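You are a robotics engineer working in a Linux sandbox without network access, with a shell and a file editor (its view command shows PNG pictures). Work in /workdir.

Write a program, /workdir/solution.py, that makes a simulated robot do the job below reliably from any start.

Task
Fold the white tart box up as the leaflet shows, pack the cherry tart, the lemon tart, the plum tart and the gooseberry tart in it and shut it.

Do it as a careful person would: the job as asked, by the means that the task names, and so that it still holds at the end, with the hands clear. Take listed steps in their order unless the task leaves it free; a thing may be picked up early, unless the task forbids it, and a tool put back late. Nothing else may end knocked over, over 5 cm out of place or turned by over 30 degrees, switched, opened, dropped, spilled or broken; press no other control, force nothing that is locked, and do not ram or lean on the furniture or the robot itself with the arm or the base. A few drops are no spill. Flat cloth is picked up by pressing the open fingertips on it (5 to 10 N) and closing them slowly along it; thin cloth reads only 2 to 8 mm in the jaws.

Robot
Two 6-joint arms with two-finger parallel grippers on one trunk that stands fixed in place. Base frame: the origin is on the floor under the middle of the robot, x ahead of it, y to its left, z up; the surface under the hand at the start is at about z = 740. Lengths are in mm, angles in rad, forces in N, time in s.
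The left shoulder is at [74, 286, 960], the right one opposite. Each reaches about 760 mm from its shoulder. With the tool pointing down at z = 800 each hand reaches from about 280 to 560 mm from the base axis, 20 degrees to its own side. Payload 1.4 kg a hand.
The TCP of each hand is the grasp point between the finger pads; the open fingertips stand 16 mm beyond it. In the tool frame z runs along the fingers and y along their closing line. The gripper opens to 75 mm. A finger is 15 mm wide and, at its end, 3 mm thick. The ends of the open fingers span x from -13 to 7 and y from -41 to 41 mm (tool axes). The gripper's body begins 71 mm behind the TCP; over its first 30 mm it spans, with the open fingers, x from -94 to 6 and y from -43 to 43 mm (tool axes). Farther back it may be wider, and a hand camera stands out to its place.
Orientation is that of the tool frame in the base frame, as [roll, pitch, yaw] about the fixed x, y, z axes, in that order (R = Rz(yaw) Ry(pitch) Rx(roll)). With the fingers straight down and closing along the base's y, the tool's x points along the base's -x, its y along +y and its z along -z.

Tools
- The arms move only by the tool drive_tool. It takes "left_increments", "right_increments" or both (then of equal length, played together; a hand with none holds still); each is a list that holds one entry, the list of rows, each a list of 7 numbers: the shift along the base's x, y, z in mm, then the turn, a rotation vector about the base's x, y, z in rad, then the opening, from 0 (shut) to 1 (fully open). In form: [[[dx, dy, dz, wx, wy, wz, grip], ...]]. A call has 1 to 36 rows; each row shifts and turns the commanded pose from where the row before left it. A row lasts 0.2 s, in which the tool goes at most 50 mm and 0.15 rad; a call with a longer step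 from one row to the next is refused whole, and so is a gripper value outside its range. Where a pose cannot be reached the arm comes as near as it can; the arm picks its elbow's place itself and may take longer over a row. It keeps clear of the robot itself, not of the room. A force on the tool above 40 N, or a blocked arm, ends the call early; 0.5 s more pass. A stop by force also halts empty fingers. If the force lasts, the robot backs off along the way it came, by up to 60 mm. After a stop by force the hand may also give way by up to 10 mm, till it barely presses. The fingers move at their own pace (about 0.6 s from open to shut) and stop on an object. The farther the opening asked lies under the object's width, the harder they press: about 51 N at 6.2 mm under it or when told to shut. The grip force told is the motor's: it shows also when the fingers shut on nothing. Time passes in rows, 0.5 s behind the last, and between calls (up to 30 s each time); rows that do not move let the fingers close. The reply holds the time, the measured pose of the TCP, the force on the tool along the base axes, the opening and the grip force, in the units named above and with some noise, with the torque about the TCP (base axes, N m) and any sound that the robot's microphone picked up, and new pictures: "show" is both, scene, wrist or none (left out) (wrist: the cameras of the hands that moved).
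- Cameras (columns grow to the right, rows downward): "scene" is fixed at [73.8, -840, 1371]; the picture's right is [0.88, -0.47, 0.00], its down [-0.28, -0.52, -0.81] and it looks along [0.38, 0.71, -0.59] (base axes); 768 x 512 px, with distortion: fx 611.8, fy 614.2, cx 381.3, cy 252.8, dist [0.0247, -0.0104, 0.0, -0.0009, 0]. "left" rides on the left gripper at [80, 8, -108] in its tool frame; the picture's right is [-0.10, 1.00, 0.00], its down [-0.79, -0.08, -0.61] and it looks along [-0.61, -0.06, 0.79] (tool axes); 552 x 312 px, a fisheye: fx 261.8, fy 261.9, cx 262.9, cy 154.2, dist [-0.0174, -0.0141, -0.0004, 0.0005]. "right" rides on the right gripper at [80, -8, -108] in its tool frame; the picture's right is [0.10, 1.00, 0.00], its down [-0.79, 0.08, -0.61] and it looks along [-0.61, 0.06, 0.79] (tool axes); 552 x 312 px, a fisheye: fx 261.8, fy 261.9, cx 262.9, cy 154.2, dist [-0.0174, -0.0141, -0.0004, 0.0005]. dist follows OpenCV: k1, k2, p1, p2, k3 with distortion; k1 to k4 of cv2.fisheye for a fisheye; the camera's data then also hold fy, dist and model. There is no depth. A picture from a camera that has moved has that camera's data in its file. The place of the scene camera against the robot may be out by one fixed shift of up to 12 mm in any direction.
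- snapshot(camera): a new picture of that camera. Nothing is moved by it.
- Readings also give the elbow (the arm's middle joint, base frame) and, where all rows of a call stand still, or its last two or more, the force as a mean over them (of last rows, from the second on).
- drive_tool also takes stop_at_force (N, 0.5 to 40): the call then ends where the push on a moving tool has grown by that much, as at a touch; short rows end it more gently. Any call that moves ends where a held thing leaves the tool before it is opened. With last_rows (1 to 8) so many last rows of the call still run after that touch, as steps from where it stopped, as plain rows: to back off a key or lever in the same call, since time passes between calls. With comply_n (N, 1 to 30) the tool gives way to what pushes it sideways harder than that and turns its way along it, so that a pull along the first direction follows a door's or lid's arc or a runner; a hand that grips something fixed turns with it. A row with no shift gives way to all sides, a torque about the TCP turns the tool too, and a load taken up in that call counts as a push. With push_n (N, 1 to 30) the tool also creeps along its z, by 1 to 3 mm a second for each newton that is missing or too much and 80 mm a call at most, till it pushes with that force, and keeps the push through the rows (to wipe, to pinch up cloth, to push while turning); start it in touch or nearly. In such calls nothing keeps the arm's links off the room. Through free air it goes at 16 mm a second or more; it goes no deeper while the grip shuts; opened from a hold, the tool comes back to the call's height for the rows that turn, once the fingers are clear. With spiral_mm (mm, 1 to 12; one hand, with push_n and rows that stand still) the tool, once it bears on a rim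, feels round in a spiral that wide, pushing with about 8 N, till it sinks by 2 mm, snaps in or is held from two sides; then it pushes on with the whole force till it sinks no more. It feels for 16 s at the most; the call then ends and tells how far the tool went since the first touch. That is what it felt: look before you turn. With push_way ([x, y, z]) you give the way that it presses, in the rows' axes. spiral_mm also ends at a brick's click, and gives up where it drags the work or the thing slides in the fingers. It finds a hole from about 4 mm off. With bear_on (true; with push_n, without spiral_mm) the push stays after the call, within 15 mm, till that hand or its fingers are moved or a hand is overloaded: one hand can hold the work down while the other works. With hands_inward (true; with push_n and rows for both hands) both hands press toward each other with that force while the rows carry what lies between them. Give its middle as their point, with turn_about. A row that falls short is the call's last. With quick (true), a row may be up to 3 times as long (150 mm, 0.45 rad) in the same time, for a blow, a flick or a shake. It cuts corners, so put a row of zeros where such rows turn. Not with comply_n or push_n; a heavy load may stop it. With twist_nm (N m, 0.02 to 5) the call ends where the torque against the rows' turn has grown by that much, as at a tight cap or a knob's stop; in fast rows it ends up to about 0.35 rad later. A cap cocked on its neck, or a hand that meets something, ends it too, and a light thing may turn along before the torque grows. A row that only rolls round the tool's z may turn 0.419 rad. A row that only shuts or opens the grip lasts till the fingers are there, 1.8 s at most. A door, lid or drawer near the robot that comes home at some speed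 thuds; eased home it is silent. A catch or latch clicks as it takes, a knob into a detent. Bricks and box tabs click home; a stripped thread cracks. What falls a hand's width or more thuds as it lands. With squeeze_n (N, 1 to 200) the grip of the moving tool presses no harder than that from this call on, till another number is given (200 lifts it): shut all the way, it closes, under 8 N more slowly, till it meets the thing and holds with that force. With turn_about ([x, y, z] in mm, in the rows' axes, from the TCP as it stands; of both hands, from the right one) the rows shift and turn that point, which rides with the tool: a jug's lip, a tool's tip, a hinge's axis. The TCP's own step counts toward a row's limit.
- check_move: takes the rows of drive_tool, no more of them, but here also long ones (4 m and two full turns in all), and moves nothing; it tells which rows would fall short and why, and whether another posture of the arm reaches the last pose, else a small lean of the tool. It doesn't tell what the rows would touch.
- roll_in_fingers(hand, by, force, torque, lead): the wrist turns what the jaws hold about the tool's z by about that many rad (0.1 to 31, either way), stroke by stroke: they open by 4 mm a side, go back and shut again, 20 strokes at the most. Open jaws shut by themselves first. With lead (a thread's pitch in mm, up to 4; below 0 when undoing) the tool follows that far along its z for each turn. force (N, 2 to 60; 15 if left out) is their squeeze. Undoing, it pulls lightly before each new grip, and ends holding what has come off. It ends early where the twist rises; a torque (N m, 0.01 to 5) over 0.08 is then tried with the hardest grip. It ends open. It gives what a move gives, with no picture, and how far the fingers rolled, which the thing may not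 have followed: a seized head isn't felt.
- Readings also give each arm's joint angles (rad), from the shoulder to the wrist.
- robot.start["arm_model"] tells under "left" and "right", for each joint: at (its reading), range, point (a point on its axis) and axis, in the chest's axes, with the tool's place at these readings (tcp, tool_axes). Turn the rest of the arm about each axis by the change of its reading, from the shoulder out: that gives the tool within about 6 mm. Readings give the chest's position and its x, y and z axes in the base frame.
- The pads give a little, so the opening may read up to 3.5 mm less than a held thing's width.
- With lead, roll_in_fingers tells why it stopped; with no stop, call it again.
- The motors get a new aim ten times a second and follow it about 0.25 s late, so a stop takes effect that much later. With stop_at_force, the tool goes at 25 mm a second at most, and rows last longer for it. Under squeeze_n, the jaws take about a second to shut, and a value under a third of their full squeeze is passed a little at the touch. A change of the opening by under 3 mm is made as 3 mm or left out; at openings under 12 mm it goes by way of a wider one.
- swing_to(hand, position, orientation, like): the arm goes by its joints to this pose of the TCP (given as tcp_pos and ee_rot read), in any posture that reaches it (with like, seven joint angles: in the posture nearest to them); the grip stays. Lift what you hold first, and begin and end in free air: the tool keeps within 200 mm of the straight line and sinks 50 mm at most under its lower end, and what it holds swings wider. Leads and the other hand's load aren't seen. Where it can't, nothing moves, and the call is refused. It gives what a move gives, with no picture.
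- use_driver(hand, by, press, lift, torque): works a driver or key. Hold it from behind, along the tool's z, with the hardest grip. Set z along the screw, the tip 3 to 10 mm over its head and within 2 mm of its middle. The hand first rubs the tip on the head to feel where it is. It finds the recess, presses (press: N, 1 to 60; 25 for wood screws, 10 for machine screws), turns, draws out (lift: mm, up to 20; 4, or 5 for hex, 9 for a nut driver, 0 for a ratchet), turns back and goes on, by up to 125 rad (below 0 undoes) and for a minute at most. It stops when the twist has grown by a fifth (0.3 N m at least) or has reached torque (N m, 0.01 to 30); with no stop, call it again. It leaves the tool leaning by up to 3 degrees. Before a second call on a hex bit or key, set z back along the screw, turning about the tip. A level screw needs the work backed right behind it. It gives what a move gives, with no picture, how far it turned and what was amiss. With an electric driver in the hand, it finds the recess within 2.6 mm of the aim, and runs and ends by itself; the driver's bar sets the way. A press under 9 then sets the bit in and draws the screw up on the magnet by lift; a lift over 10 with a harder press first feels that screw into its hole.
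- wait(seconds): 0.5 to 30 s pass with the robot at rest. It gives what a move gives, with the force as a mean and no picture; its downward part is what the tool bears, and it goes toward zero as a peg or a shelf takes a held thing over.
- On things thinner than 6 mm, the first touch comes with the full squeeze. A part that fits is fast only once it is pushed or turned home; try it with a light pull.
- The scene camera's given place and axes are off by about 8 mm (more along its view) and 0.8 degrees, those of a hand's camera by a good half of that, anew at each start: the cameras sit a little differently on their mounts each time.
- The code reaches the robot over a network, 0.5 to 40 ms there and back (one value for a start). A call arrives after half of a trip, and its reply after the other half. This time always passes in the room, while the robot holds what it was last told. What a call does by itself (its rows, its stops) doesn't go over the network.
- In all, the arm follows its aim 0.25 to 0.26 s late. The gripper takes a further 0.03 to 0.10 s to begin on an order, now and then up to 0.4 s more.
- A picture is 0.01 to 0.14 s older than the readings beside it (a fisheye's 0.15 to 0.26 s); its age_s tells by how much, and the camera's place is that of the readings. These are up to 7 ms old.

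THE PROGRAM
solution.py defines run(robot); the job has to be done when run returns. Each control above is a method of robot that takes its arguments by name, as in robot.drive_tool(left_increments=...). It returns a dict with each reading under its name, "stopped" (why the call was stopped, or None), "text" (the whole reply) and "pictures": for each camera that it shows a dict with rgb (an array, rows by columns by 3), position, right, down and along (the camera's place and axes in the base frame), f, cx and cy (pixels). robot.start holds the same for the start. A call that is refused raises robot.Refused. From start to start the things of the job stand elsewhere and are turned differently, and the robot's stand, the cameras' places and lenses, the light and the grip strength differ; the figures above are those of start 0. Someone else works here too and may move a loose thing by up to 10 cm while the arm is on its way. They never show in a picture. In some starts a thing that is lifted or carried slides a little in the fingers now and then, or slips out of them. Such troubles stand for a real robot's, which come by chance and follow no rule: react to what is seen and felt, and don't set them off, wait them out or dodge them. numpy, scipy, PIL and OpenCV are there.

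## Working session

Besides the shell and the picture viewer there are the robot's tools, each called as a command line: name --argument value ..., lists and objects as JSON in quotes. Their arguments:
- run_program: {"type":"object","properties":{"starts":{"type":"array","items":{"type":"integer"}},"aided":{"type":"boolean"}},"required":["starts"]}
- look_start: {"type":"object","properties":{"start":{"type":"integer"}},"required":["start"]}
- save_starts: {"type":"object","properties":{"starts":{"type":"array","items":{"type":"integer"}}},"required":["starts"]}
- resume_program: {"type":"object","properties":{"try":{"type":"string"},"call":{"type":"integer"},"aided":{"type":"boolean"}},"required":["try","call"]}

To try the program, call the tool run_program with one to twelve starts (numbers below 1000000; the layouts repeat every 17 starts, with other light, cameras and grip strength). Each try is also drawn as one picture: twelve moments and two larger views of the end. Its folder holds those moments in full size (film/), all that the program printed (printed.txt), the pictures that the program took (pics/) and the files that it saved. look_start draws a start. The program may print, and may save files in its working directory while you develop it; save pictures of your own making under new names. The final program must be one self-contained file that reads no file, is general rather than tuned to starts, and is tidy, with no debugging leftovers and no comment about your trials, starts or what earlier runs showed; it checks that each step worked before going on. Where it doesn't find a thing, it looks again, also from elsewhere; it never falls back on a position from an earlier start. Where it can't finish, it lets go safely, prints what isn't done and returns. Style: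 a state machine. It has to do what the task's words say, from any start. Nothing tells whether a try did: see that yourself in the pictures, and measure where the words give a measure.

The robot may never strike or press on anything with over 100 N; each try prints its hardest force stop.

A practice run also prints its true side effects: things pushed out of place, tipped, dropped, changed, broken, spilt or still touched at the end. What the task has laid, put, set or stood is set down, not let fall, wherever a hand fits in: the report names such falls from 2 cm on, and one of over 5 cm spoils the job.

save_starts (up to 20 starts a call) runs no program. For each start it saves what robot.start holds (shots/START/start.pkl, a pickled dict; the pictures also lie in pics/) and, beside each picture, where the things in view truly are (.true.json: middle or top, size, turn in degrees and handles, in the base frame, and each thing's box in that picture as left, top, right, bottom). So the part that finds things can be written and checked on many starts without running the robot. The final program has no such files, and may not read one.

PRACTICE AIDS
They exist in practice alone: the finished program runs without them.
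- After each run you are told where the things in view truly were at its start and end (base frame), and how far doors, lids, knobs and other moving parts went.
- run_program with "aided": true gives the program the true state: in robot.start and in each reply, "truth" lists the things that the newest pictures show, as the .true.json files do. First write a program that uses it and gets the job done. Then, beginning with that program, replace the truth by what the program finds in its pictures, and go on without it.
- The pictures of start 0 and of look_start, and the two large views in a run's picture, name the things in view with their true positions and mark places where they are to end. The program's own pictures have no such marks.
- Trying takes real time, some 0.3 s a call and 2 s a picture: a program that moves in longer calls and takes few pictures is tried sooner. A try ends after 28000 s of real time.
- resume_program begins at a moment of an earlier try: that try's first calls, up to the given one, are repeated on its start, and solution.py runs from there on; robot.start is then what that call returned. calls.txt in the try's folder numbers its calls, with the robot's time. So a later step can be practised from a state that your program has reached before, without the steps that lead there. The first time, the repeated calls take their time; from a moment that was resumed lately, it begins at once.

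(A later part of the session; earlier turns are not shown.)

```bash
cd /workdir/w; cat src/b_see.py
```

```text
# ---------------------------------------------------------------- the carton

CARD = 3.0


def mirrored(half):
    return half + [(-u, v) for u, v in half[::-1]]


def blank():
    """Each panel's parent, the way it points from its crease, and its outline in the flat blank.

    The carton's frame has its origin in the middle of the floor, u across it and v toward the front wall.
    """
    panels = {
        'floor': (None, (0, 0), mirrored([(81.5, -84.8), (81.5, 88.2)])),
        'front': ('floor', (0, 1), mirrored([(81, 88.2), (81, 139.2)])),
        'rim': ('front', (0, 1), mirrored([(80, 139.2), (80, 146.3)])),
        'inner': ('rim', (0, 1), mirrored([(79.5, 146.3), (77, 196.5), (61.5, 196.5), (60, 199.6),
                                           (29.5, 199.6), (28, 196.5)])),
        'back': ('floor', (0, -1), mirrored([(81, -84.8), (81, -135.8)])),
        'lid': ('back', (0, -1), mirrored([(77.5, -135.8), (77.5, -298.8)])),
        'flap': ('lid', (0, -1), mirrored([(73, -298.8), (61.3, -342.3)]))}
    for name, s in (('near', -1), ('far', 1)):
        side = name + ' side'
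        for part, parent, out, outline in (
                (' side', 'floor', (s, 0), [(81.5, 85), (133.6, 85), (133.6, -81.3), (81.5, -81.3)]),
                (' front ear', side, (0, 1), [(84, 85), (84, 145.5), (122.3, 145.5), (132, 126), (132, 85)]),
                (' back ear', side, (0, -1), [(84, -81.3), (84, -139.3), (122, -139.3), (131.7, -119), (131.7, -81.3)]),
                (' wing', 'lid', (s, 0), [(77.5, -292), (121.3, -275.3), (121.3, -189), (110, -168), (101, -156.5),
                                          (92, -147.5), (84, -143.3), (77.5, -141.5)])):
            panels[name + part] = parent, out, [(s * u, v) for u, v in outline]
    return panels


class Panel:
    def __init__(self, name, parent, out, outline):
        self.name, self.index, self.parent = name, INDEX[name], INDEX.get(parent)
        self.outline = np.c_[outline, np.zeros(len(outline))]
        self.out = vec(*out, 0)
        self.hinge = self.outline[0]
        self.axis = np.cross(self.out, Z)
        self.length = ((self.outline - self.hinge) @ self.out).max()
        self.chain = {self.index} | (PANELS[parent].chain if parent else set())

    def holds(self, spots):
        a = self.outline[:, None]
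        b = np.roll(a, -1, 0)
        u, v = spots[:, 0], spots[:, 1]
        cut = a[..., 0] + (v - a[..., 1]) * (b[..., 0] - a[..., 0]) / (b[..., 1] - a[..., 1] + 1e-12)
        return (((a[..., 1] > v) != (b[..., 1] > v)) & (u < cut)).sum(0) % 2 == 1


INDEX = {name: i for i, name in enumerate(blank())}
PANELS = {}
for _name, _spec in blank().items():
    PANELS[_name] = Panel(_name, *_spec)
FOLDS = list(PANELS.values())[1:]
MOVES = np.array([[i in p.chain for i in range(len(PANELS))] for p in PANELS.values()], float)
CUT, CREASE, SLOT = range(3)


def panel_frames(angles):
    """Turn and shift that take each panel from the flat blank to its place at these fold angles."""
    R, t = np.tile(np.eye(3), (len(PANELS), 1, 1)), np.tile(Z * CARD / 2, (len(PANELS), 1))
    for p in FOLDS:
        R[p.index] = R[p.parent] @ turn(p.axis, angles[p.index])
        t[p.index] = t[p.parent] + (R[p.parent] - R[p.index]) @ p.hinge
    return R, t


def edge_marks(step=7.0):
    """Spots along all cuts, creases and slots: panel, kind, place, direction and outward normal."""
    marks = [(0, SLOT, s * u, 82, 0, *X, *Y) for s in (-1, 1) for u in range(33, 58, 6)]
    for p in PANELS.values():
        ends = np.roll(p.outline, -1, 0)
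        sense = np.sign(np.cross(p.outline, ends)[:, 2].sum())
        for a, b in zip(p.outline, ends):
            n = round(np.linalg.norm(b - a) / step)
            for x in (a + (b - a) * (k + 0.5) / n for k in range(n)):
                if not any(c.parent == p.index and abs((x - c.hinge) @ c.out) < 0.1
                           and (x - c.outline[0]) @ (x - c.outline[-1]) < 0 for c in FOLDS):
                    creased = p.parent is not None and abs((x - p.hinge) @ p.out) < 0.1
                    marks.append((p.index, CREASE if creased else CUT, *x, *unit(b - a),
                                  *np.cross(unit(b - a), Z) * sense))
    marks = np.array(marks)
    return marks[:, 0].astype(int), marks[:, 1].astype(int), marks[:, 2:5], marks[:, 5:8], marks[:, 8:]


OWNER, KIND, SPOT, ALONG, OUTWARD = edge_marks()
PARENT = np.array([p.parent or 0 for p in PANELS.values()])[OWNER]


def first_hit(frames, eye, spots):
    """For rays from the eye through the spots: the panel met first (or -1), and how far on, the spot being at 1."""
    depth, who = np.full(len(spots), np.inf), np.full(len(spots), -1)
    for p, R, t in zip(PANELS.values(), *frames):
        e, d = (eye - t) @ R, (spots - eye) @ R
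        k = (np.sign(e[2]) * CARD / 2 - e[2]) / np.where(np.abs(d[:, 2]) < 1e-9, 1e-9, d[:, 2])
        hit = (k > 0) & (k < depth) & p.holds(e + k[:, None] * d)
        depth[hit], who[hit] = k[hit], p.index
    return who, depth


# ---------------------------------------------------------------- pictures

OUTLINE, OVERLAP, GROOVE, BEND, RAW = range(5)
EDGE_NOISE = vec(0.6, 1.2, 1.0, 1.5, 0.8)
FINGER_ENDS = np.array([vec(6, -40, 17), vec(6, 40, 17)])
Edges = namedtuple('Edges', 'mark spot look place across pixel normal worth')


def finger_end(image, guess):
    """The pixel of a dark fingertip's end, if it stands against something light."""
    x0, y0 = int(guess[0]) - 30, int(guess[1]) - 32
    patch = cv2.resize(np.float32(image[y0:y0 + 75, x0:x0 + 60]), None, fx=4, fy=4, interpolation=cv2.INTER_CUBIC)
    dark = np.percentile(patch[-40:], 15)
    level = dark * 1.3 + 5
    for _ in range(2):
        mask = cv2.morphologyEx(np.uint8(patch < level), cv2.MORPH_OPEN, np.ones((5, 5)))
        count, labels, stats, _ = cv2.connectedComponentsWithStats(mask)
        k = 1 + np.argmax(stats[1:, 4]) if count > 1 else 0
        top = stats[k, 1]
        if top < 24:
            return None
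        x = np.nonzero(labels[top:top + 8] == k)[1].mean()
        behind = np.median(patch[top - 20:top - 8, max(int(x) - 10, 0):int(x) + 10])
        level = (dark + behind) / 2
    return vec(x0 + (x + 0.5) / 4 - 0.5, y0 + top / 4 - 0.5) if behind > 1.8 * dark else None


class View:
    """A picture from a hand's fisheye camera; `spheres` wrap what may hide the carton, in the camera's frame."""

    def __init__(self, picture, spheres):
        self.rgb = picture['rgb']
        self.focal, self.centre = vec(picture['f'], picture['fy']), vec(picture['cx'], picture['cy'])
        self.dist = picture['dist']
        log = np.log(cv2.GaussianBlur(self.rgb.astype(np.float32), (0, 0), 0.7) + 4)
        self.tint = log[..., :2] - log[..., 1:]
        lum, warm, red = log.mean(2), self.tint.sum(2), self.tint[..., 0]
        bright = lum > np.percentile(lum, 88)
        lum = lum - np.median(lum[bright])
        warm, red = (a - np.percentile(a[bright], 30) for a in (warm, red))
        self.light, self.blue = np.exp(lum), np.exp(lum - warm / 2)
        self.card = np.clip((0.52 - warm) / 0.25, 0, 1) * np.clip((lum + 1.35) / 0.3, 0, 1)
        rays = self.rays(np.dstack(np.meshgrid(np.arange(lum.shape[1]), np.arange(lum.shape[0]))))
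        covered = lambda more: (rays @ spheres[:, :3].T > np.sqrt(
            ((spheres[:, :3] ** 2).sum(1) - (spheres[:, 3] + more) ** 2).clip(0))).any(2)
        dark = ((lum < -0.6) & covered(14) | (lum < -1.35)) & (warm < 0.3) & (red < 0.4) | covered(-3)
        dark = cv2.morphologyEx(np.uint8(dark), cv2.MORPH_OPEN, np.ones((5, 5)))
        self.hidden = np.float32(cv2.dilate(dark, np.ones((7, 7))))

    def spread(self, angle):
        k, a = self.dist, np.minimum(angle * angle, 2.6)
        return 1 + a * (k[0] + a * (k[1] + a * (k[2] + a * k[3])))

    def project(self, c):
        r = np.hypot(c[..., 0], c[..., 1]) + 1e-9
        angle = np.arctan2(r, c[..., 2])
        return c[..., :2] * (angle * self.spread(angle) / r)[..., None] * self.focal + self.centre

    def rays(self, pixels):
        m = (pixels - self.centre) / self.focal
        angle = r = np.linalg.norm(m, axis=-1, keepdims=True) + 1e-9
        for _ in range(8):
            angle = r / self.spread(angle)
        return np.concatenate([m * np.sin(angle) / r, np.cos(angle)], -1)

    @staticmethod
    def sample(image, pixels, outside=0):
        if not pixels.size:
            return np.zeros(pixels.shape[:-1])
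        grid = np.float32(pixels).reshape(-1, pixels.shape[-2], 2)
        return cv2.remap(np.float32(image), grid, None, cv2.INTER_LINEAR,
                         borderValue=outside).reshape(pixels.shape[:-1])

    def edges(self, R, eye, angles, in_picture=True):
        """The carton's edges that a camera with axes R at `eye` (both in the carton's frame) should show."""
        frames = panel_frames(angles)
        placed = lambda v: np.einsum('nij,nj->ni', frames[0][OWNER], v)
        dot = lambda a, b: (a * b).sum(1)
        along, outward, face = placed(ALONG), placed(OUTWARD), frames[0][OWNER][:, :, 2]
        place = placed(SPOT) + frames[1][OWNER]
        ray = unit(place - eye)
        across = unit(np.cross(along, ray))
        across *= np.sign(dot(across, outward))[:, None]
        inside = dot(ray, face) < 0
        inside &= (KIND != CREASE) | (dot(ray, frames[0][PARENT][:, :, 2]) < 0)
        corner = (KIND == CREASE) * np.tan(np.radians(angles[OWNER].clip(0, 100)) / 2)
        lip = np.where(inside, CARD / 2, -CARD / 2)[:, None] * (Z - corner[:, None] * OUTWARD)
        place = place + placed(lip)
        far = np.linalg.norm(place - eye, axis=1)
        depth = first_hit(frames, eye, place - 0.6 * outward)[1]
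        seen = (1 - depth) * far < 3 + CARD / np.maximum(np.abs(dot(ray, face)), 0.15)
        step = across * far[:, None] / self.focal[0]
        behind, depth = first_hit(frames, eye, place + 2 * step)
        free = (behind < 0) & (first_hit(frames, eye, place + 5 * step)[0] < 0)
        flat = (np.abs(angles[OWNER]) < 17) | (KIND == SLOT)
        raw = (KIND == CUT) & (-dot(ray, outward) * CARD * self.focal[0] / far > 1.2)
        over_table = place[:, 2] < -260 * ray[:, 2]
        look = np.select([free & over_table, free, raw, KIND == CUT, flat], [OUTLINE, OVERLAP, RAW, OVERLAP, GROOVE], BEND)
        seen &= free | (look != OVERLAP) | ((depth - 1) * far > 6) & (behind >= 0)
        seen &= (look != RAW) | ((depth - 1) * far > 5)
        seen &= np.abs(dot(ray, along)) < 0.95
        pixel = self.project((place - eye) @ R)
        tangent = self.project((place + along - eye) @ R) - pixel
        worth = np.minimum(np.linalg.norm(tangent, axis=1), 1) * np.where(np.abs(dot(ray, face)) < 0.12, 0.3, 1)
        normal = unit(tangent)[:, ::-1] * (-1, 1)
        normal *= np.sign(dot(self.project((place + across - eye) @ R) - pixel, normal))[:, None]
        if in_picture:
            seen &= self.sample(self.hidden, pixel, 1) < 0.5
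        return Edges(*(a[seen] for a in (np.arange(len(seen)), SPOT + lip, look, place, across, pixel, normal, worth)))

    def evidence(self, edges, reach):
        """Up to four offsets across each edge at which the picture shows such an edge, and how clearly."""
        line = edges.pixel[:, None] + np.arange(-reach - 4, reach + 5)[:, None] * edges.normal[:, None]
        aside = (edges.normal[:, ::-1] * (2, -2))[:, None]

        def profile(image, outside=0):
            values = sum(self.sample(image, line + j * aside, outside) for j in (-1, 0, 1)) / 3
            return lambda j: values[:, 4 + j:values.shape[1] - 4 + j]
        light, blue, card, hidden = profile(self.light), profile(self.blue), profile(self.card), profile(self.hidden, 1)
        level = np.maximum(light(-2), light(2)) + 1e-3
        drop = (light(-1) - light(1)) / level
        outline = ((blue(-1) - blue(1)) / (blue(-2) + 1e-3)).clip(0) * (card(-3) - card(3)).clip(0, 1) / 0.15
        overlap = np.maximum(np.abs(drop) * np.maximum(card(-3), card(3)) / 0.06, outline)
        groove = (np.minimum(light(-4), light(4)) - light(0)).clip(0) / level * np.minimum(card(-4), card(4)) / 0.05
        raw = drop.clip(0) * card(-3) / 0.15
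        sign = np.choose(edges.look[:, None], [outline, overlap, groove, np.maximum(overlap, groove), raw])
        sign *= hidden(0) < 0.1
        a, b, c = sign[:, :-2], sign[:, 1:-1], sign[:, 2:]
        peaks = np.where((b > a) & (b >= c), b, 0)
        best = np.argsort(-peaks, 1)[:, :4]
        a, b, c, peaks = (np.take_along_axis(x, best, 1) for x in (a, b, c, peaks))
        offset = best + 1 - reach + 0.5 * (a - c) / np.minimum(a - 2 * b + c, -1e-6)
        return offset.clip(-reach, reach), np.tanh(peaks) ** 2

    def fit(self, R0, eye0, angles0, spread, unsure=()):
        """Fits the camera's turn and shift and the fold angles, whose prior covariance is `spread`.

        Gives the change, the information that the picture holds, the edges and how well each was matched.
        """
        y, prior = np.zeros(len(spread)), np.linalg.inv(spread)
        for reach in (40, 20, 10, 6, 4):
            R, eye, angles = rot(y[:3]) @ R0, eye0 + y[3:6], angles0 + y[6:]
            edges = self.edges(R, eye, angles)
            if len(edges.mark) < 10:
                return 0 * y, 0 * prior, edges, np.zeros(len(edges.mark))
            offset, clarity = self.evidence(edges, reach)
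            clarity[MOVES[OWNER[edges.mark]][:, list(unsure)].any(1)] = 0
            slope = np.stack([((self.project((edges.place + d - eye) @ R) - edges.pixel) * edges.normal).sum(1)
                              for d in np.eye(3) / 10], 1) * 10
            J = np.c_[-np.cross(edges.place - eye, slope), -slope, MOVES[OWNER[edges.mark]]]
            J[:, 6] = 0
            for p, Rp, tp in zip(FOLDS, *(f[1:] for f in panel_frames(angles))):
                swing = np.cross(Rp @ p.axis, edges.place - Rp @ p.hinge - tp)
                J[:, 6 + p.index] *= np.radians((swing * slope).sum(1))
            step, doubt = np.zeros(len(y)), np.sqrt(np.einsum('ni,ij,nj->n', J, spread, J))
            for width in reach * vec(0.6, 0.45, 0.35, 0.25, 0.2):
                sigma = np.hypot(EDGE_NOISE[edges.look], np.minimum(width, doubt))
                miss = offset - (J @ step)[:, None]
                odds = clarity * np.exp(-0.5 * (miss / sigma[:, None]) ** 2)
                weight = odds.sum(1) / (odds.sum(1) + 0.08) / sigma ** 2 / 3
                miss = (odds * miss).sum(1) / (odds.sum(1) + 1e-9)
                info = J.T @ (J * weight[:, None])
                step = step + np.linalg.solve(info + prior, J.T @ (weight * miss) - prior @ (y + step))
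            y = y + step
        return y, info, edges, (clarity * (np.abs(offset - (J @ step)[:, None]) < 2)).max(1)


# ---------------------------------------------------------------- keeping track

ARM_DOUBT = np.r_[[0.04] * 6, [0.002] * 3, [0.004] * 3, [0.01] * 3, [4.5] * 3]
BOX, ANGLES = 36, 42
SURE_FIT, CLEAR_FIT, GOOD_FIT = 0.68, 0.6, 0.5


class Tracker:
    """A Kalman filter over the arms' errors, the carton's pose and its fold angles.

    An arm's errors are its joints' offsets, their play, and the turn and shift of its camera on the mount.
    What a step left open waits for the next picture: `ranges` of single folds, and `guesses` at several together.
    """

    def __init__(self, arms, start):
        self.arms = arms
        self.origin, self.R = vec(420, 50, TABLE), np.eye(3)
        self.angles = np.zeros(len(PANELS))
        self.P = np.diag(np.r_[ARM_DOUBT, ARM_DOUBT, [1e-4] * 3, [0.3] * 3, [0.3] * len(PANELS)] ** 2)
        self.fit, self.ranges, self.guesses = 0.0, {}, []
        self.last_q = {h: arms[h].q for h in HANDS}
        self.glimpses = {h: [] for h in HANDS}
        self.mount = {}
        for h in HANDS:
            arm, p = arms[h], start['pictures'][h]
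            axes = Rotation.from_matrix(np.array([p['right'], p['down'], p['along']]).T).as_matrix()
            self.mount[h] = arm.axes.T @ axes, arm.axes.T @ (p['position'] - arm.tcp)

    def __getitem__(self, name):
        return self.angles[INDEX[name]]

    @property
    def yaw(self):
        return np.degrees(np.arctan2(self.R[1, 0], self.R[0, 0]))

    def at(self, *spot):
        return self.origin + self.R @ np.hstack(spot)

    def placed(self, name, spot, folds=()):
        """Where a spot of the flat blank lies, and how its panel is turned, with some folds set to other angles."""
        angles = self.angles.copy()
        for fold, angle in dict(folds).items():
            angles[INDEX[fold]] = angle
        R, t = (f[INDEX[name]] for f in panel_frames(angles))
        return self.at(R @ spot + t), self.R @ R

    def outlines(self):
        return [self.origin + (p.outline @ R.T + t) @ self.R.T
                for p, R, t in zip(PANELS.values(), *panel_frames(self.angles))]

    def marks(self):
        R, t = panel_frames(self.angles)
        return self.origin + (np.einsum('nij,nj->ni', R[OWNER], SPOT) + t[OWNER]) @ self.R.T

    def moved(self, shift, twist):
        """The carton as it would lie after a shift and a twist."""
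        twin = copy.copy(self)
        twin.origin, twin.R = self.origin + shift, turn(Z, twist) @ self.R
        return twin

    def gap(self, spheres, skipped):
        """The least distance from a hand's hull to the panels that stand up."""
        least = np.inf
        local = (spheres - self.origin) @ self.R
        for p, R, t in zip(PANELS.values(), *panel_frames(self.angles)):
            if p.name not in skipped and (p.outline @ R[2] + t[2]).max() > 10:
                c = (local - t) @ R
                away = np.linalg.norm(c - c.clip(p.outline.min(0), p.outline.max(0)), axis=-1)
                least = min(least, (away - HULL_RADIUS + 10 * (HULL[:, 5] != 0)).min())
        return least

    def expect(self, name, angle, doubt, between=None):
        i = ANGLES + INDEX[name]
        self.angles[INDEX[name]] = angle
        self.P[i] = self.P[:, i] = 0
        self.P[i, i] = doubt ** 2
        if between:
            self.ranges[name] = between

    def loosen(self, shift=0.0, yaw=0.0, folds=0.0):
        self.P[BOX:, BOX:] += np.diag(np.r_[0, 0, np.radians(yaw), shift, shift, 0, [folds] * len(PANELS)] ** 2)

    def camera_in_tool(self, hand):
        (axes, eye), errors = self.mount[hand], self.arms[hand].errors
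        return rot(errors[12:15]) @ axes, eye + errors[15:]

    def camera(self, hand):
        """The camera's axes and place in the base frame."""
        arm = self.arms[hand]
        tcp, R = arm.forward(arm.true_joints())[:2]
        axes, eye = self.camera_in_tool(hand)
        return R @ axes, tcp + R @ eye

    def local(self, hand):
        axes, eye = self.camera(hand)
        return self.R.T @ axes, self.R.T @ (eye - self.origin)

    def screens(self, hand, tarts):
        """The spheres that wrap both arms and some tarts, as this hand's camera has them before it."""
        axes, eye = self.camera(hand)
        spheres = [np.c_[a.hull(a.true_joints(), a.opening), HULL_RADIUS] for a in self.arms.values()]
        spheres += [np.r_[a.forward(a.true_joints())[0] - 8 * Z, 33] for a in self.arms.values() if a.holding]
        spheres = np.vstack(spheres + [np.r_[foot + 8 * Z, 32] for foot in tarts])
        spheres[:, :3] = (spheres[:, :3] - eye) @ axes
        return spheres[np.linalg.norm(spheres[:, :3], axis=1) > spheres[:, 3] + 45]

    def correct(self, change):
        for k, h in enumerate(HANDS):
            self.arms[h].errors += change[18 * k:18 * k + 18]
        self.R = rot(change[BOX:BOX + 3]) @ self.R
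        self.origin = self.origin + change[BOX + 3:ANGLES]
        self.angles = self.angles + change[ANGLES:]

    def forget_play(self, hand):
        """The play in the joints is drawn anew, the more so the farther the arm has gone."""
        arm, k = self.arms[hand], 18 * HANDS.index(hand)
        play = slice(k + 6, k + 12)
        keep = 0.97 * np.exp(-np.linalg.norm(arm.q - self.last_q[hand]) / 0.8)
        self.last_q[hand] = arm.q
        arm.errors[6:12] *= keep
        self.P[play] *= keep
        self.P[:, play] *= keep
        self.P[play, play] += (1 - keep ** 2) * np.diag(ARM_DOUBT[6:12] ** 2)

    def see_fingers(self, hand, view):
        """Ties the camera to the fingertips, once: in the lightest parts of several pictures they stand out clearly."""
        if hand not in self.glimpses or self.arms[hand].opening < OPEN - 1:
            return
        self.glimpses[hand].append(view.rgb[..., 0])
        axes, eye = self.camera_in_tool(hand)
        show = lambda d: view.project((FINGER_ENDS - eye - d[3:]) @ rot(d[:3]) @ axes).ravel()
        expected = show(np.zeros(6))
        ends = [finger_end(np.max(self.glimpses[hand], 0), p) for p in expected.reshape(2, 2)]
        if len(self.glimpses[hand]) < 3 or any(end is None for end in ends):
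            return
        H, k = np.zeros((4, len(self.P))), 18 * HANDS.index(hand)
        H[:, k + 12:k + 18] = np.array([show(d) - expected for d in np.eye(6) / 1000]).T * 1000
        S = H @ self.P @ H.T + np.eye(4) * 0.5 ** 2
        gain = self.P @ H.T @ np.linalg.inv(S)
        self.correct(gain @ (np.ravel(ends) - expected))
        self.P -= gain @ S @ gain.T
        del self.glimpses[hand]

    def sensitivity(self, hand):
        """How the camera's pose in the carton's frame, and the fold angles, follow from the state."""
        arm, k = self.arms[hand], 18 * HANDS.index(hand)
        _, R, points, axes = arm.forward(arm.true_joints())
        eye = self.camera(hand)[1]
        H = np.zeros((6 + len(PANELS), len(self.P)))
        H[:6, k:k + 6] = H[:6, k + 6:k + 12] = np.r_[axes.T, np.cross(axes, eye - points).T]
        H[:3, k + 12:k + 15] = H[3:6, k + 15:k + 18] = R
        H[:6, BOX:ANGLES] = -np.eye(6)
        H[3:6, BOX:BOX + 3] = -np.cross(np.eye(3), eye - self.origin).T
        H[:3], H[3:6] = self.R.T @ H[:3], self.R.T @ H[3:6]
        H[6:, ANGLES:] = np.eye(len(PANELS))
        return H

    def scan(self, hand, view):
        """Tries each doubtful fold through its range of angles, and keeps the one that the picture bears out."""
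        H = self.sensitivity(hand)
        R, eye = self.local(hand)
        y = view.fit(R, eye, self.angles, H @ self.P @ H.T, unsure=[INDEX[name] for name in self.ranges])[0]
        R, eye = rot(y[:3]) @ R, eye + y[3:6]
        for name, (low, high) in self.ranges.items():
            i, angles, scores = INDEX[name], self.angles + y[6:], {}
            for angles[i] in np.arange(low, high + 1, 3.0):
                edges = view.edges(R, eye, angles)
                offset, clarity = view.evidence(edges, 6)
                match = (clarity * np.exp(-0.5 * (offset / 2.5) ** 2)).max(1)
                scores[angles[i]] = np.where(edges.look == OUTLINE, match - 0.5, (match - 0.3) / 2).sum()
            self.expect(name, max(scores, key=lambda angle: scores[angle] - abs(angle - self[name]) / 25), 3)

    def trial(self, hand, view, guess):
        """Fits the carton to a picture.

        Gives the share of its edges that match, a merit that also counts how many do, and the new state and covariance.
        """
        for name, (angle, doubt) in guess.items():
            self.expect(name, angle, doubt)
        if self.ranges:
            self.scan(hand, view)
        H = self.sensitivity(hand)
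        S = H @ self.P @ H.T
        y, info, edges, matched = view.fit(*self.local(hand), self.angles, S)
        faint = (edges.look != OUTLINE) | (view.sample(view.card, edges.pixel + 4 * edges.normal) > 0.5)
        worth = edges.worth * np.select([KIND[edges.mark] == SLOT, edges.look == GROOVE, faint], [1.5, 0.15, 0.5], 1)
        ways = [worth * (np.abs(ALONG[edges.mark, k]) > 0.6) for k in (0, 1)]
        gain = self.P @ H.T @ np.linalg.inv(S)
        P = self.P - gain @ (S - np.linalg.inv(np.linalg.inv(S) + info)) @ gain.T
        share = min((w @ matched + 1.2) / (w.sum() + 3) for w in ways)
        return share, share + worth @ (matched - 0.45) / 150, self.angles.copy(), gain @ y, (P + P.T) / 2

    def see_carton(self, hand, view, least=GOOD_FIT):
        """Takes in the best fit of the carton to a picture, if it is good enough."""
        before, trials = (self.angles, self.P), []
        for guess in self.guesses or [{}]:
            self.angles, self.P = (a.copy() for a in before)
            trials.append(self.trial(hand, view, guess))
        share, _, self.angles, change, self.P = max(trials, key=lambda trial: trial[1])
        if share < least:
            self.angles, self.P = before
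            return False
        self.correct(change)
        self.fit, self.ranges, self.guesses = share, {}, []
        return True

    def search(self, views, reach, twist, step=10.0):
        """Moves the carton to where, within this reach and twist, its outline best parts light from dark."""
        shifts = np.arange(-reach, reach + 1, step)
        shifts = np.array([vec(u, v, 0) for u in shifts for v in shifts])
        twists = np.arange(-twist, twist + 1, 4.0)
        score = np.zeros((len(twists), len(shifts)))
        for hand, view in views.items():
            R, eye = self.local(hand)
            edges = view.edges(R, eye, self.angles, in_picture=False)
            pick = np.flatnonzero(edges.look == OUTLINE)[::3]
            spots = np.r_[edges.place[pick] - 12 * edges.across[pick], edges.place[pick] + 12 * edges.across[pick]]
            lightness = cv2.blur((2 * view.card - 1) * (1 - view.hidden), (5, 5))
            for row, angle in zip(score, twists):
                seen = view.sample(lightness, view.project(((spots @ turn(Z, angle).T - eye) @ R)[None]
                                                           + (shifts @ R)[:, None]))
                row += np.minimum(seen[:, :len(pick)], -seen[:, len(pick):]).sum(1)
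        i, j = np.unravel_index(np.argmax(score), score.shape)
        self.origin, self.R = self.at(shifts[j]), self.R @ turn(Z, twists[i])
        self.loosen(shift=10, yaw=3)
```

```bash
cd /workdir/w; cat src/b_table.py; sed -n 1,260p src/d_plan.py
```

```text
# ---------------------------------------------------------------- the table and the tarts

# Tints are the logarithms of red over green and of green over blue. These are taken from the table's wood.
PASTRY = vec(0.01, 0.2)
FILLINGS = {'cherry': vec(1.2, -0.3), 'lemon': vec(-0.15, 1.0), 'plum': vec(0.45, -0.75), 'gooseberry': vec(-0.43, 0.72)}
TART_RADIUS, BASE_RADIUS, TART_HEIGHT, FILLING_HEIGHT = 26.5, 21.0, 20.0, 17.5
CELL = 6.0


def grid(xs, ys, z):
    return np.dstack([*np.meshgrid(xs, ys, indexing='ij'), np.full((len(xs), len(ys)), z)])


def ring(step, inner, outer):
    """Weights for the mean over a ring."""
    side = np.arange(-round(outer / step) - 1, round(outer / step) + 2) * step
    r = np.hypot(side, side[:, None])
    weight = np.clip((np.minimum(r - inner, outer - r)) / step + 0.5, 0, 1)
    return np.float32(weight / weight.sum())


class Table:
    """What the cameras have shown of the table: bare wood, white things beside the carton, and the tarts' feet."""

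    def __init__(self, box):
        self.box = box
        self.cells = grid(np.arange(170, 830, CELL), np.arange(-660, 661, CELL), TABLE)
        self.bare, self.white = np.zeros((2, *self.cells.shape[:2]), bool)
        self.jumps, self.pairs = np.zeros((2, *self.bare[2:].shape))
        self.edge, self.slant = self.cells[0, 0, 0], 0.0
        self.wood = {}
        self.tarts, self.packed = {}, {}
        self.upturned = set()

    def in_slots(self):
        return {name: self.box.at(spot) for name, spot in self.packed.items()}

    def feet(self):
        """The feet of all tarts whose place is known, loose or packed."""
        return {**self.tarts, **self.in_slots()}

    def tint(self, hand, view):
        if hand not in self.wood:
            self.wood[hand] = np.median(view.tint[(view.card < 0.05) & (view.hidden == 0)], 0)
        return view.tint - self.wood[hand]

    def pixels(self, hand, view, spots):
        axes, eye = self.box.camera(hand)
        return view.project((spots - eye) @ axes)

    def chart(self, hand, view):
        pixels, tint = self.pixels(hand, view, self.cells), self.tint(hand, view)
        clear = view.sample(view.hidden, pixels, 1) < 0.1
        red, yellow = (view.sample(cv2.blur(tint[..., k], (3, 3)), pixels) for k in (0, 1))
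        carton = np.zeros(clear.shape, np.uint8)
        for outline in self.box.outlines():
            cv2.fillConvexPoly(carton, np.int32((outline - self.cells[0, 0])[:, 1::-1] / CELL + 0.5), 1)
        clear &= cv2.dilate(carton, np.ones((7, 7))) == 0
        wood = clear & (np.abs(red - 0.8 * yellow) < 0.2) & (red + yellow > -0.4)
        self.bare |= wood
        self.white |= cv2.morphologyEx(np.uint8(clear & (view.sample(view.card, pixels) > 0.7)),
                                       cv2.MORPH_OPEN, np.ones((3, 3))) > 0
        self.trace_edge(wood[2:] & clear[:-2], np.hypot(red[2:] - red[:-2], yellow[2:] - yellow[:-2]) > 0.1)

    def trace_edge(self, pairs, jumps):
        """The table's near edge is the line across it along which the tint jumps from that of wood to another."""
        self.pairs += pairs
        self.jumps += pairs & jumps
        (x, y, _), lines = np.moveaxis(self.cells[1:-1], -1, 0), [(0.45, self.cells[0, 0, 0], 0.0)]
        for slant in np.linspace(-0.06, 0.06, 13):
            strips = np.int32((x - slant * y) / CELL * 2).ravel()
            jumped, seen = (np.convolve(np.bincount(strips, count.ravel()), (1, 2, 2, 2, 1), 'same')[:int(720 / CELL)] / 8
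                            for count in (self.jumps, self.pairs))
            share = jumped / (seen + 30)
            lines.append((share.max(), (share.argmax() + 0.5) * CELL / 2, slant))
        _, self.edge, self.slant = max(lines)

    def from_edge(self, spots):
        return spots[..., 0] - self.slant * spots[..., 1] - self.edge

    def from_leaflet(self, spots):
        """How far spots are from the leaflet, which leans back from its foot."""
        foot = self.white & ~self.bare & (self.cells[..., 0] > 450) & (np.abs(self.cells[..., 1]) < 450)
        away = cv2.distanceTransform(np.uint8(~foot), cv2.DIST_L2, 5) * CELL
        below = (spots - self.cells[0, 0]) @ np.array([[0, 1], [1, 0], [0, -0.4]]) / CELL
        return View.sample(away, below.reshape(1, -1, 2), 500).reshape(spots.shape[:-1])

    def free_spots(self, margin):
        bare = cv2.morphologyEx(np.uint8(self.bare), cv2.MORPH_CLOSE, np.ones((11, 11))) & ~self.white
        bare[self.from_edge(self.cells) <= 0] = 0
        return self.cells[cv2.distanceTransform(np.pad(bare, 1), cv2.DIST_L2, 5)[1:-1, 1:-1] * CELL > margin]

    def match(self, hand, view, name, around, reach):
        """The foot of the best likeness of a tart within reach of a place and at its height, and how good it is."""
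        step = 1.5 if reach < 200 else 2.5
        side = np.arange(-reach - 30, reach + 31, step)
        upright = name in FILLINGS and name not in self.upturned
        feet = grid(around[0] + side, around[1] + side, around[2])
        pixels = self.pixels(hand, view, feet + (FILLING_HEIGHT if upright else TART_HEIGHT) * Z)
        mean = lambda image, *shape: cv2.filter2D(view.sample(image, pixels), -1, ring(step, *shape),
                                                  borderType=cv2.BORDER_CONSTANT)
        if upright:
            filling, pastry = self.colours(hand, view, name)
            score = ((mean(filling, 11, 20) - mean(filling, 20.5, 29) - 0.3 * mean(filling, -9, 4))
                     * (2 * mean(pastry, 21.5, 25)).clip(0, 1))
        else:
            grey = np.clip(-self.tint(hand, view).sum(2) / self.wood[hand].sum() / 0.3 - 1, 0, 1)
            foil = grey * np.clip((view.light - 0.3) / 0.15, 0, 1)
            score = mean(foil, -9, 20) - 1.5 * self.surround(hand, view, np.where(view.hidden > 0, 0.6, grey), feet)
        best = np.unravel_index(np.argmax(score), score.shape)
        return feet[best], score[best]

    def surround(self, hand, view, image, feet):
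        """The mean of an image just outside the outline that a tart lying face down at each of these places has."""
        ray, band = feet + TART_HEIGHT * Z - self.box.camera(hand)[1], []
        lean = ray * (1, 1, 0) * TART_HEIGHT / -ray[..., 2:]
        for angle, margin in zip(range(0, 360, 15), itertools.cycle((4, 9))):
            out = turn(Z, angle) @ X
            outline = np.where(lean @ out[:, None] > TART_RADIUS - BASE_RADIUS, lean + BASE_RADIUS * out, TART_RADIUS * out)
            band.append(view.sample(image, self.pixels(hand, view, feet + outline + margin * out), 0.6))
        return np.mean(band, 0)

    def colours(self, hand, view, name):
        """How much each pixel looks like a tart's filling, and whether it could be pastry."""
        tint, colour = self.tint(hand, view) - PASTRY, FILLINGS[name] - PASTRY
        along, aside = (tint @ (c / (colour @ colour)) for c in (colour, colour[::-1] * (1, -1)))
        nearest = tint @ unit(colour) >= np.max([tint @ unit(c - PASTRY) for c in FILLINGS.values()], 0)
        return (nearest * np.clip((along - 1.2 * np.abs(aside) - 0.15) / 0.45, 0, 1),
                (np.abs(tint[..., 0]) < 0.25) & (tint[..., 1] > -0.3))


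# ---------------------------------------------------------------- ways of working the card

SIDES = ('far side', 'near side')
EARS = ('far back ear', 'far front ear', 'near back ear', 'near front ear')
WINGS = ('far wing', 'near wing')
LETTING_GO = 7  # Rows for which a hand stays where it opens: the jaws are sometimes late.
BEND_TO = {'side': 149, 'rim': 161, 'wing': 157, 'flap': 114}
# To catch an edge, the outer finger comes off the table bit by bit while the jaws close: share of the dip, and mm.
CATCH = ((1, 4), (0.95, 4), (0.9, 4), (0.8, 8), (0.65, 8), (0.5, 12), (0.35, 12), (0.2, 15.5), (0.05, 15.5), (-0.1, 19),
         (-0.25, 19))


def rest_angle(bent):
    """Where a crease comes to rest after it has been bent this far."""
    return max(0.0, 0.55 * bent - 5)


def fold_steps(length, inside, start, most, end):
    """Fold angle, roll and opening while the outer finger turns a panel over, the inner one standing `inside`."""
    height, roll, stuck, steps = length * sin(start), 0.0, True, []
    for angle in np.arange(start, end, 2.0):
        edge = vec(inside + length * cos(angle), length * sin(angle))
        on_face = np.degrees(np.arctan2(27 * sin(angle) + 1.5, inside + 27 * cos(angle)))
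        if angle - roll < 90:
            stuck = stuck and np.hypot(*edge) > height + 5 and angle - roll <= 60
            if stuck:
                wanted = np.degrees(np.arctan2(edge[1], edge[0]) - np.arcsin(height / np.hypot(*edge)))
                if wanted > most and angle - roll < 50:
                    break
                stuck = wanted <= most
                roll = min(wanted, most)
            else:
                roll = min(most, max(roll, min(roll + 1.5, on_face)))
            width = edge @ vec(cos(roll), sin(roll))
        else:
            roll = min(roll + 1.5, most, on_face)
            width = inside * sin(angle) / sin(angle - roll)
            if inside * sin(roll) / sin(angle - roll) < 14 or edge @ vec(cos(roll), sin(roll)) < 4:
                break
        steps.append((angle, roll, width + 1.5 * sin(min(angle, 90))))
    return steps


def reach_and_bend(box, name):
    """How far a panel reaches from its crease and how far it is bent; the rim counts with the inner wall."""
    names = ['rim', 'inner'] if name == 'rim' else [name]
    return sum(PANELS[n].length for n in names) - 3 * (name == 'rim'), sum(box[n] for n in names)


class Bite:
    """One hand across a crease: the inner finger pins the card down, the outer one turns the panel over."""

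    def __init__(self, box, name, hand, along, flip, pitch, most):
        self.name, self.hand, self.variant = name, hand, (hand, along, flip, pitch, most)
        panel, (length, start) = PANELS[name], reach_and_bend(box, name)
        self.touched = [p.name for p in FOLDS if panel.index in p.chain] + [n for n in PANELS if 'ear' in n and name == 'rim']
        start = np.clip(start, 0, 80)
        flat, self.attempt = start < 7, (name, hand, along, flip, pitch, start // 7)
        out, axis = box.R @ panel.out, box.R @ panel.axis
        crease = box.at(panel.hinge * np.abs(panel.out) + along * np.abs(panel.axis) + Z * CARD)
        R = box.R @ ori(flip + 90 * abs(panel.out[0]), pitch)
        corner = 7 if pitch > 0 else -10
        if flat:
            R = turn(Z, 10 * np.sign(corner * np.cross(out, R[:, 0])[2])) @ R
        sense = np.sign(out @ R[:, 1])
        inside = min(OPEN - 4 - length * cos(start), length + 9)
        end = BEND_TO[name.split()[-1]] + max(0, start - 68) / 2
        steps = fold_steps(length, inside, start, min(most, 24) if flat and name != 'rim' else most, end)
        self.reached = steps[-1][0]
        pinning, self.squeeze, lead = (25, 20, min(19, inside - 4)) if flat else (19, 10, 8) if start < 50 else (14, 14, 3)

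        def way(roll, width, asked, press=0.0, lift=0.0, share=1.0, aside=0.0):
            pin = Way(crease - (inside + 1.5 - aside) * out + lift * Z, turn(axis, roll) @ R, asked,
                      -press * Z - press * np.clip(0.22 - roll / 120, 0, 0.22) * out,
                      vec(corner, -sense * (width / 2 + 1.5), 16))
            return by_point(pin, pin.point * (1, 2 * share - 1, 1))

        dip, aside = -4.0 if flat else -1.0, 10 * sin(start)
        self.hover = way(0, OPEN, OPEN, lift=max(45, length * sin(start) + 20), aside=aside)
        self.near = way(dip, OPEN, OPEN, lift=11, aside=aside)
        self.land = [way(dip, OPEN, OPEN, lift=5), way(dip, OPEN, OPEN, 5, share=0.6),
                     way(dip, OPEN, OPEN, pinning, share=0.85)]
        asked, marks = OPEN, steps[:1]
        for step in steps:
            if abs(step[1] - marks[-1][1]) > 3.5 or marks[-1][2] - step[2] > 3.5 or step is steps[-1]:
                marks.append(step)
        self.work = [way(dip * part, steps[0][2], steps[0][2] - min(less, lead), pinning, share=0.85)
                     for part, less in (CATCH if flat else CATCH[:7:3])]
        for angle, roll, width in marks:
            wanted = width - np.interp(angle - roll, (25, 80), (lead, 1))
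            if wanted < asked - 3:
                asked = wanted
            self.work.append(way(roll, width, asked, pinning))
        self.axis, self.out, self.crease, self.sense, self.corner = axis, out, crease, sense, corner
        if inside > length + 4 and name == 'rim':
            self.reached, grip = 180, inside - 29
            self.work += [way(12, grip + 1, grip, 12, share=0.6), way(6, grip, grip, 16, share=0.3),
                          way(2, grip, grip, 18, share=0.15), way(1, grip, grip, 18, share=0.15)]
            marks = [(0, 17, 64), (0, 23, grip + 14), (0, 23, grip + 4), (0, 16, grip - 4), (0, 6, grip - 8)]
        else:
            marks = marks[::-3][::-1]
        self.leave = [way(roll, min(OPEN, width + 8), min(OPEN, width + 8), 12) for _, roll, width in marks[::-1]]
        self.leave += [way(0, OPEN, OPEN, 8), way(0, OPEN, OPEN, lift=5), way(0, OPEN, OPEN, lift=15, aside=aside),
                       way(0, OPEN, OPEN, lift=72, aside=aside)]

    def ways(self):
        return [self.hover, self.near, self.land[-1]] + self.work[::-3] + self.leave[::2]


def bites(box, names):
    along = {'side': (0, -30, 30, -60, 60), 'wing': (-232, -208, -258), 'flap': (0, -40, 40), 'rim': (0, -10, 10)}
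    pitches = lambda name: [pitch for pitch in ((-5, 5) if reach_and_bend(box, name)[1] < 7 else (-5, 5, -20, 20))
                            if pitch > 0 or name != 'flap']
    for most in (38, 33, 29, 22):
        yield [Bite(box, name, *variant, most) for name in names
               for variant in itertools.product(HANDS, along[name.split()[-1]], (0, 180), pitches(name))]


class Hold:
    """Shut fingers press the carton down."""
    touched, panel = (), None

    def __init__(self, box, hand, v, yaw, pitch, roll, force=12):
        self.hand, self.variant = hand, (hand, v, yaw, pitch, roll, force)
        R = box.R @ turn(X, roll) @ ori(yaw, pitch)
        way = lambda lift, press=0: Way(box.at(0, v, CARD + lift), R, 0, -press * Z, vec(7 if pitch > 0 else -3, 0, 16))
        self.hover, self.near = way(75), way(10)
        self.take, self.leave = [way(0, 4), way(0, force)], [way(0), self.near, self.hover]

    def ways(self):
        return [self.hover, self.take[-1]]


def holds(box, hand, places, force=12):
    side = 1 if hand == 'left' else -1
    return [Hold(box, hand, v, side * yaw, pitch, -side * roll, force)
            for v, yaw, pitch, roll in itertools.product(places, (-70, -35, 0, 35), (5, 20), (0, 15, 28))]


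class Drag(Hold):
    """Shut fingers press lightly on the flat blank and slide it along."""
    touched = tuple(PANELS)

    def __init__(self, box, shift, *variant):
        super().__init__(box, *variant)
        down = self.take[-1]
        pull = 0.4 * np.linalg.norm(down.force) * unit(shift)
        self.work = [down._replace(at=down.at + k * shift, force=down.force + pull) for k in np.linspace(0, 1, 7)[1:]]
        self.leave = [way._replace(at=way.at + shift) for way in self.leave]

    def ways(self):
        return super().ways() + self.work[1::2] + self.leave[-1:]


def drags(box, shift):
    for v in (-50, 0, 50, -150):
        yield [Drag(box, shift, hand, v, yaw, pitch, 0, 7)
               for hand, yaw, pitch in itertools.product(HANDS, (-35, 0, 35), (5, 20, 35))]


class Carry:
    """The jaws take a side wall by its upper edge and slide the whole carton to another place."""

    def __init__(self, box, goal, name, hand, along, flip, pitch):
        self.hand, self.variant = hand, (name, hand, along, flip, pitch)
        side = PANELS[name]
        self.touched, self.panel = tuple(PANELS), name

        def way(share, opening, out=0.0, stand=max(box[name], 80)):
            twin = box.moved(share * (goal - box.origin), -share * box.yaw)
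            at, R = twin.placed(name, (114 + out) * side.out + along * Y, {name: stand})
            return Way(at, R @ turn(side.axis, -90) @ ori(90 + flip, pitch), opening, point=np.zeros(3))

        self.hover, self.near = way(0, OPEN, 70, box[name]), way(0, 30, 0, box[name])
        self.take = [self.near._replace(opening=0)] * 6
        self.work = [way(share, 0) for share in np.linspace(0, 1, 5)]
        self.leave = [way(1, 30)] * LETTING_GO + [way(1, 30, 45), way(1, OPEN, 70)]

    def ways(self):
        return [self.hover, self.near] + self.work + self.leave[-1:]


def handles(box):
    return [name for name in SIDES if box[name] > 45]


def carries(box, goal):
    for places in ((15,), (-15, 45)):
        yield [Carry(box, goal, *variant)
               for variant in itertools.product(handles(box), HANDS, places, (0, 180), (-15, 0, 15, 30))]


class Brace:
    """The jaws take a side wall, stand it upright and press the carton down by it."""

    def __init__(self, box, name, hand, along, pitch):
        self.hand, self.variant = hand, (name, hand, along, pitch)
        side = PANELS[name]
        self.touched, self.panel = (name,), name

        def way(stand, opening, out=0.0, press=0.0):
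            at, R = box.placed(name, (110 + out) * side.out + along * Y, {name: stand})
            return Way(at, R @ turn(side.axis, -90) @ ori(90, pitch), opening, -press * Z, np.zeros(3))

        self.hover, self.near = way(box[name], OPEN, 70), way(box[name], 30)
        self.take = [self.near._replace(opening=0)] * 6 + [way(88, 0, 0, 4), way(92, 0, 0, 15)]
        self.ease = way(88, 0, 0, 15)
        self.leave = [way(85, 0)] + [way(85, 30)] * LETTING_GO + [way(85, 30, 45), way(85, OPEN, 70)]

    def ways(self):
        return [self.hover, self.near, self.take[-1], self.leave[-1]]


def braces(box, names, hand):
    return [Brace(box, name, hand, along, pitch) for name in names for along in (-15, -30) for pitch in (42, 50)]


class EarTwist:
    """The jaws take an ear by its upper edge and turn it about its crease."""

    def __init__(self, box, name, hand, flip, lean, upright, ahead):
        self.name, self.hand, self.variant = name, hand, (hand, flip, lean, upright, ahead)
        ear = PANELS[name]
        side = FOLDS[ear.parent - 1]
        self.touched, self.panel = (name, side.name), name
        down = -cos(lean) * side.out - sin(lean) * ear.out
        axes = np.array([np.cross(flip * Z, down), flip * Z, down]).T

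        def way(angle, opening, lift=0.0, lead=0.0, stand=upright):
            at = box.placed(name, 132 * side.out + ear.hinge * Y + 33 * ear.out, {name: angle, side.name: stand})[0]
            R = box.placed(name, ear.hinge, {name: angle + lead, side.name: stand})[1] @ axes
            return Way(at + lift * Z, R, opening, point=vec(-4, 0, 0))

        first, stand = np.clip(box[name], 0, 90), box[side.name]
        self.hover, self.near = (way(first, OPEN, 60, ahead, stand), way(first, 36, 0, ahead, stand))
        self.take = [way(first + ahead / 2, 0, 0, ahead / 2, stand)] * 6
        self.work = [way(angle, 0) for angle in np.linspace(first + ahead + 8, 152, 14)]
        self.leave = [way(angle, 0) for angle in (135, 120, 105, 90)]
        self.leave += [way(88, 30)] * LETTING_GO + [way(88, 30, 40), way(88, OPEN, 60)]

    def ways(self):
        return [self.hover, self.near] + self.work[::-3] + self.leave[-1:]


def ear_twists(box, name):
    for ahead in (0, 18, 32):
        yield [EarTwist(box, name, *variant, ahead)
               for variant in itertools.product(HANDS, (1, -1), (0, 14, -14, 26), (78, 87))]


class Lift:
    """The jaws take a panel that stands up, and by it raise the wall that it hangs on."""

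    def __init__(self, box, wall, name, hand, along, pitch, pivot, high):
        self.hand, self.variant = hand, (name, hand, along, pitch, pivot, high)
        self.touched, self.panel = [p.name for p in FOLDS if INDEX[wall] in p.chain], name
        panel, first, bent = PANELS[name], box[wall], box[name]
        least, weight = (42, 4.5) if wall == 'front' else (85, 1.8)
```

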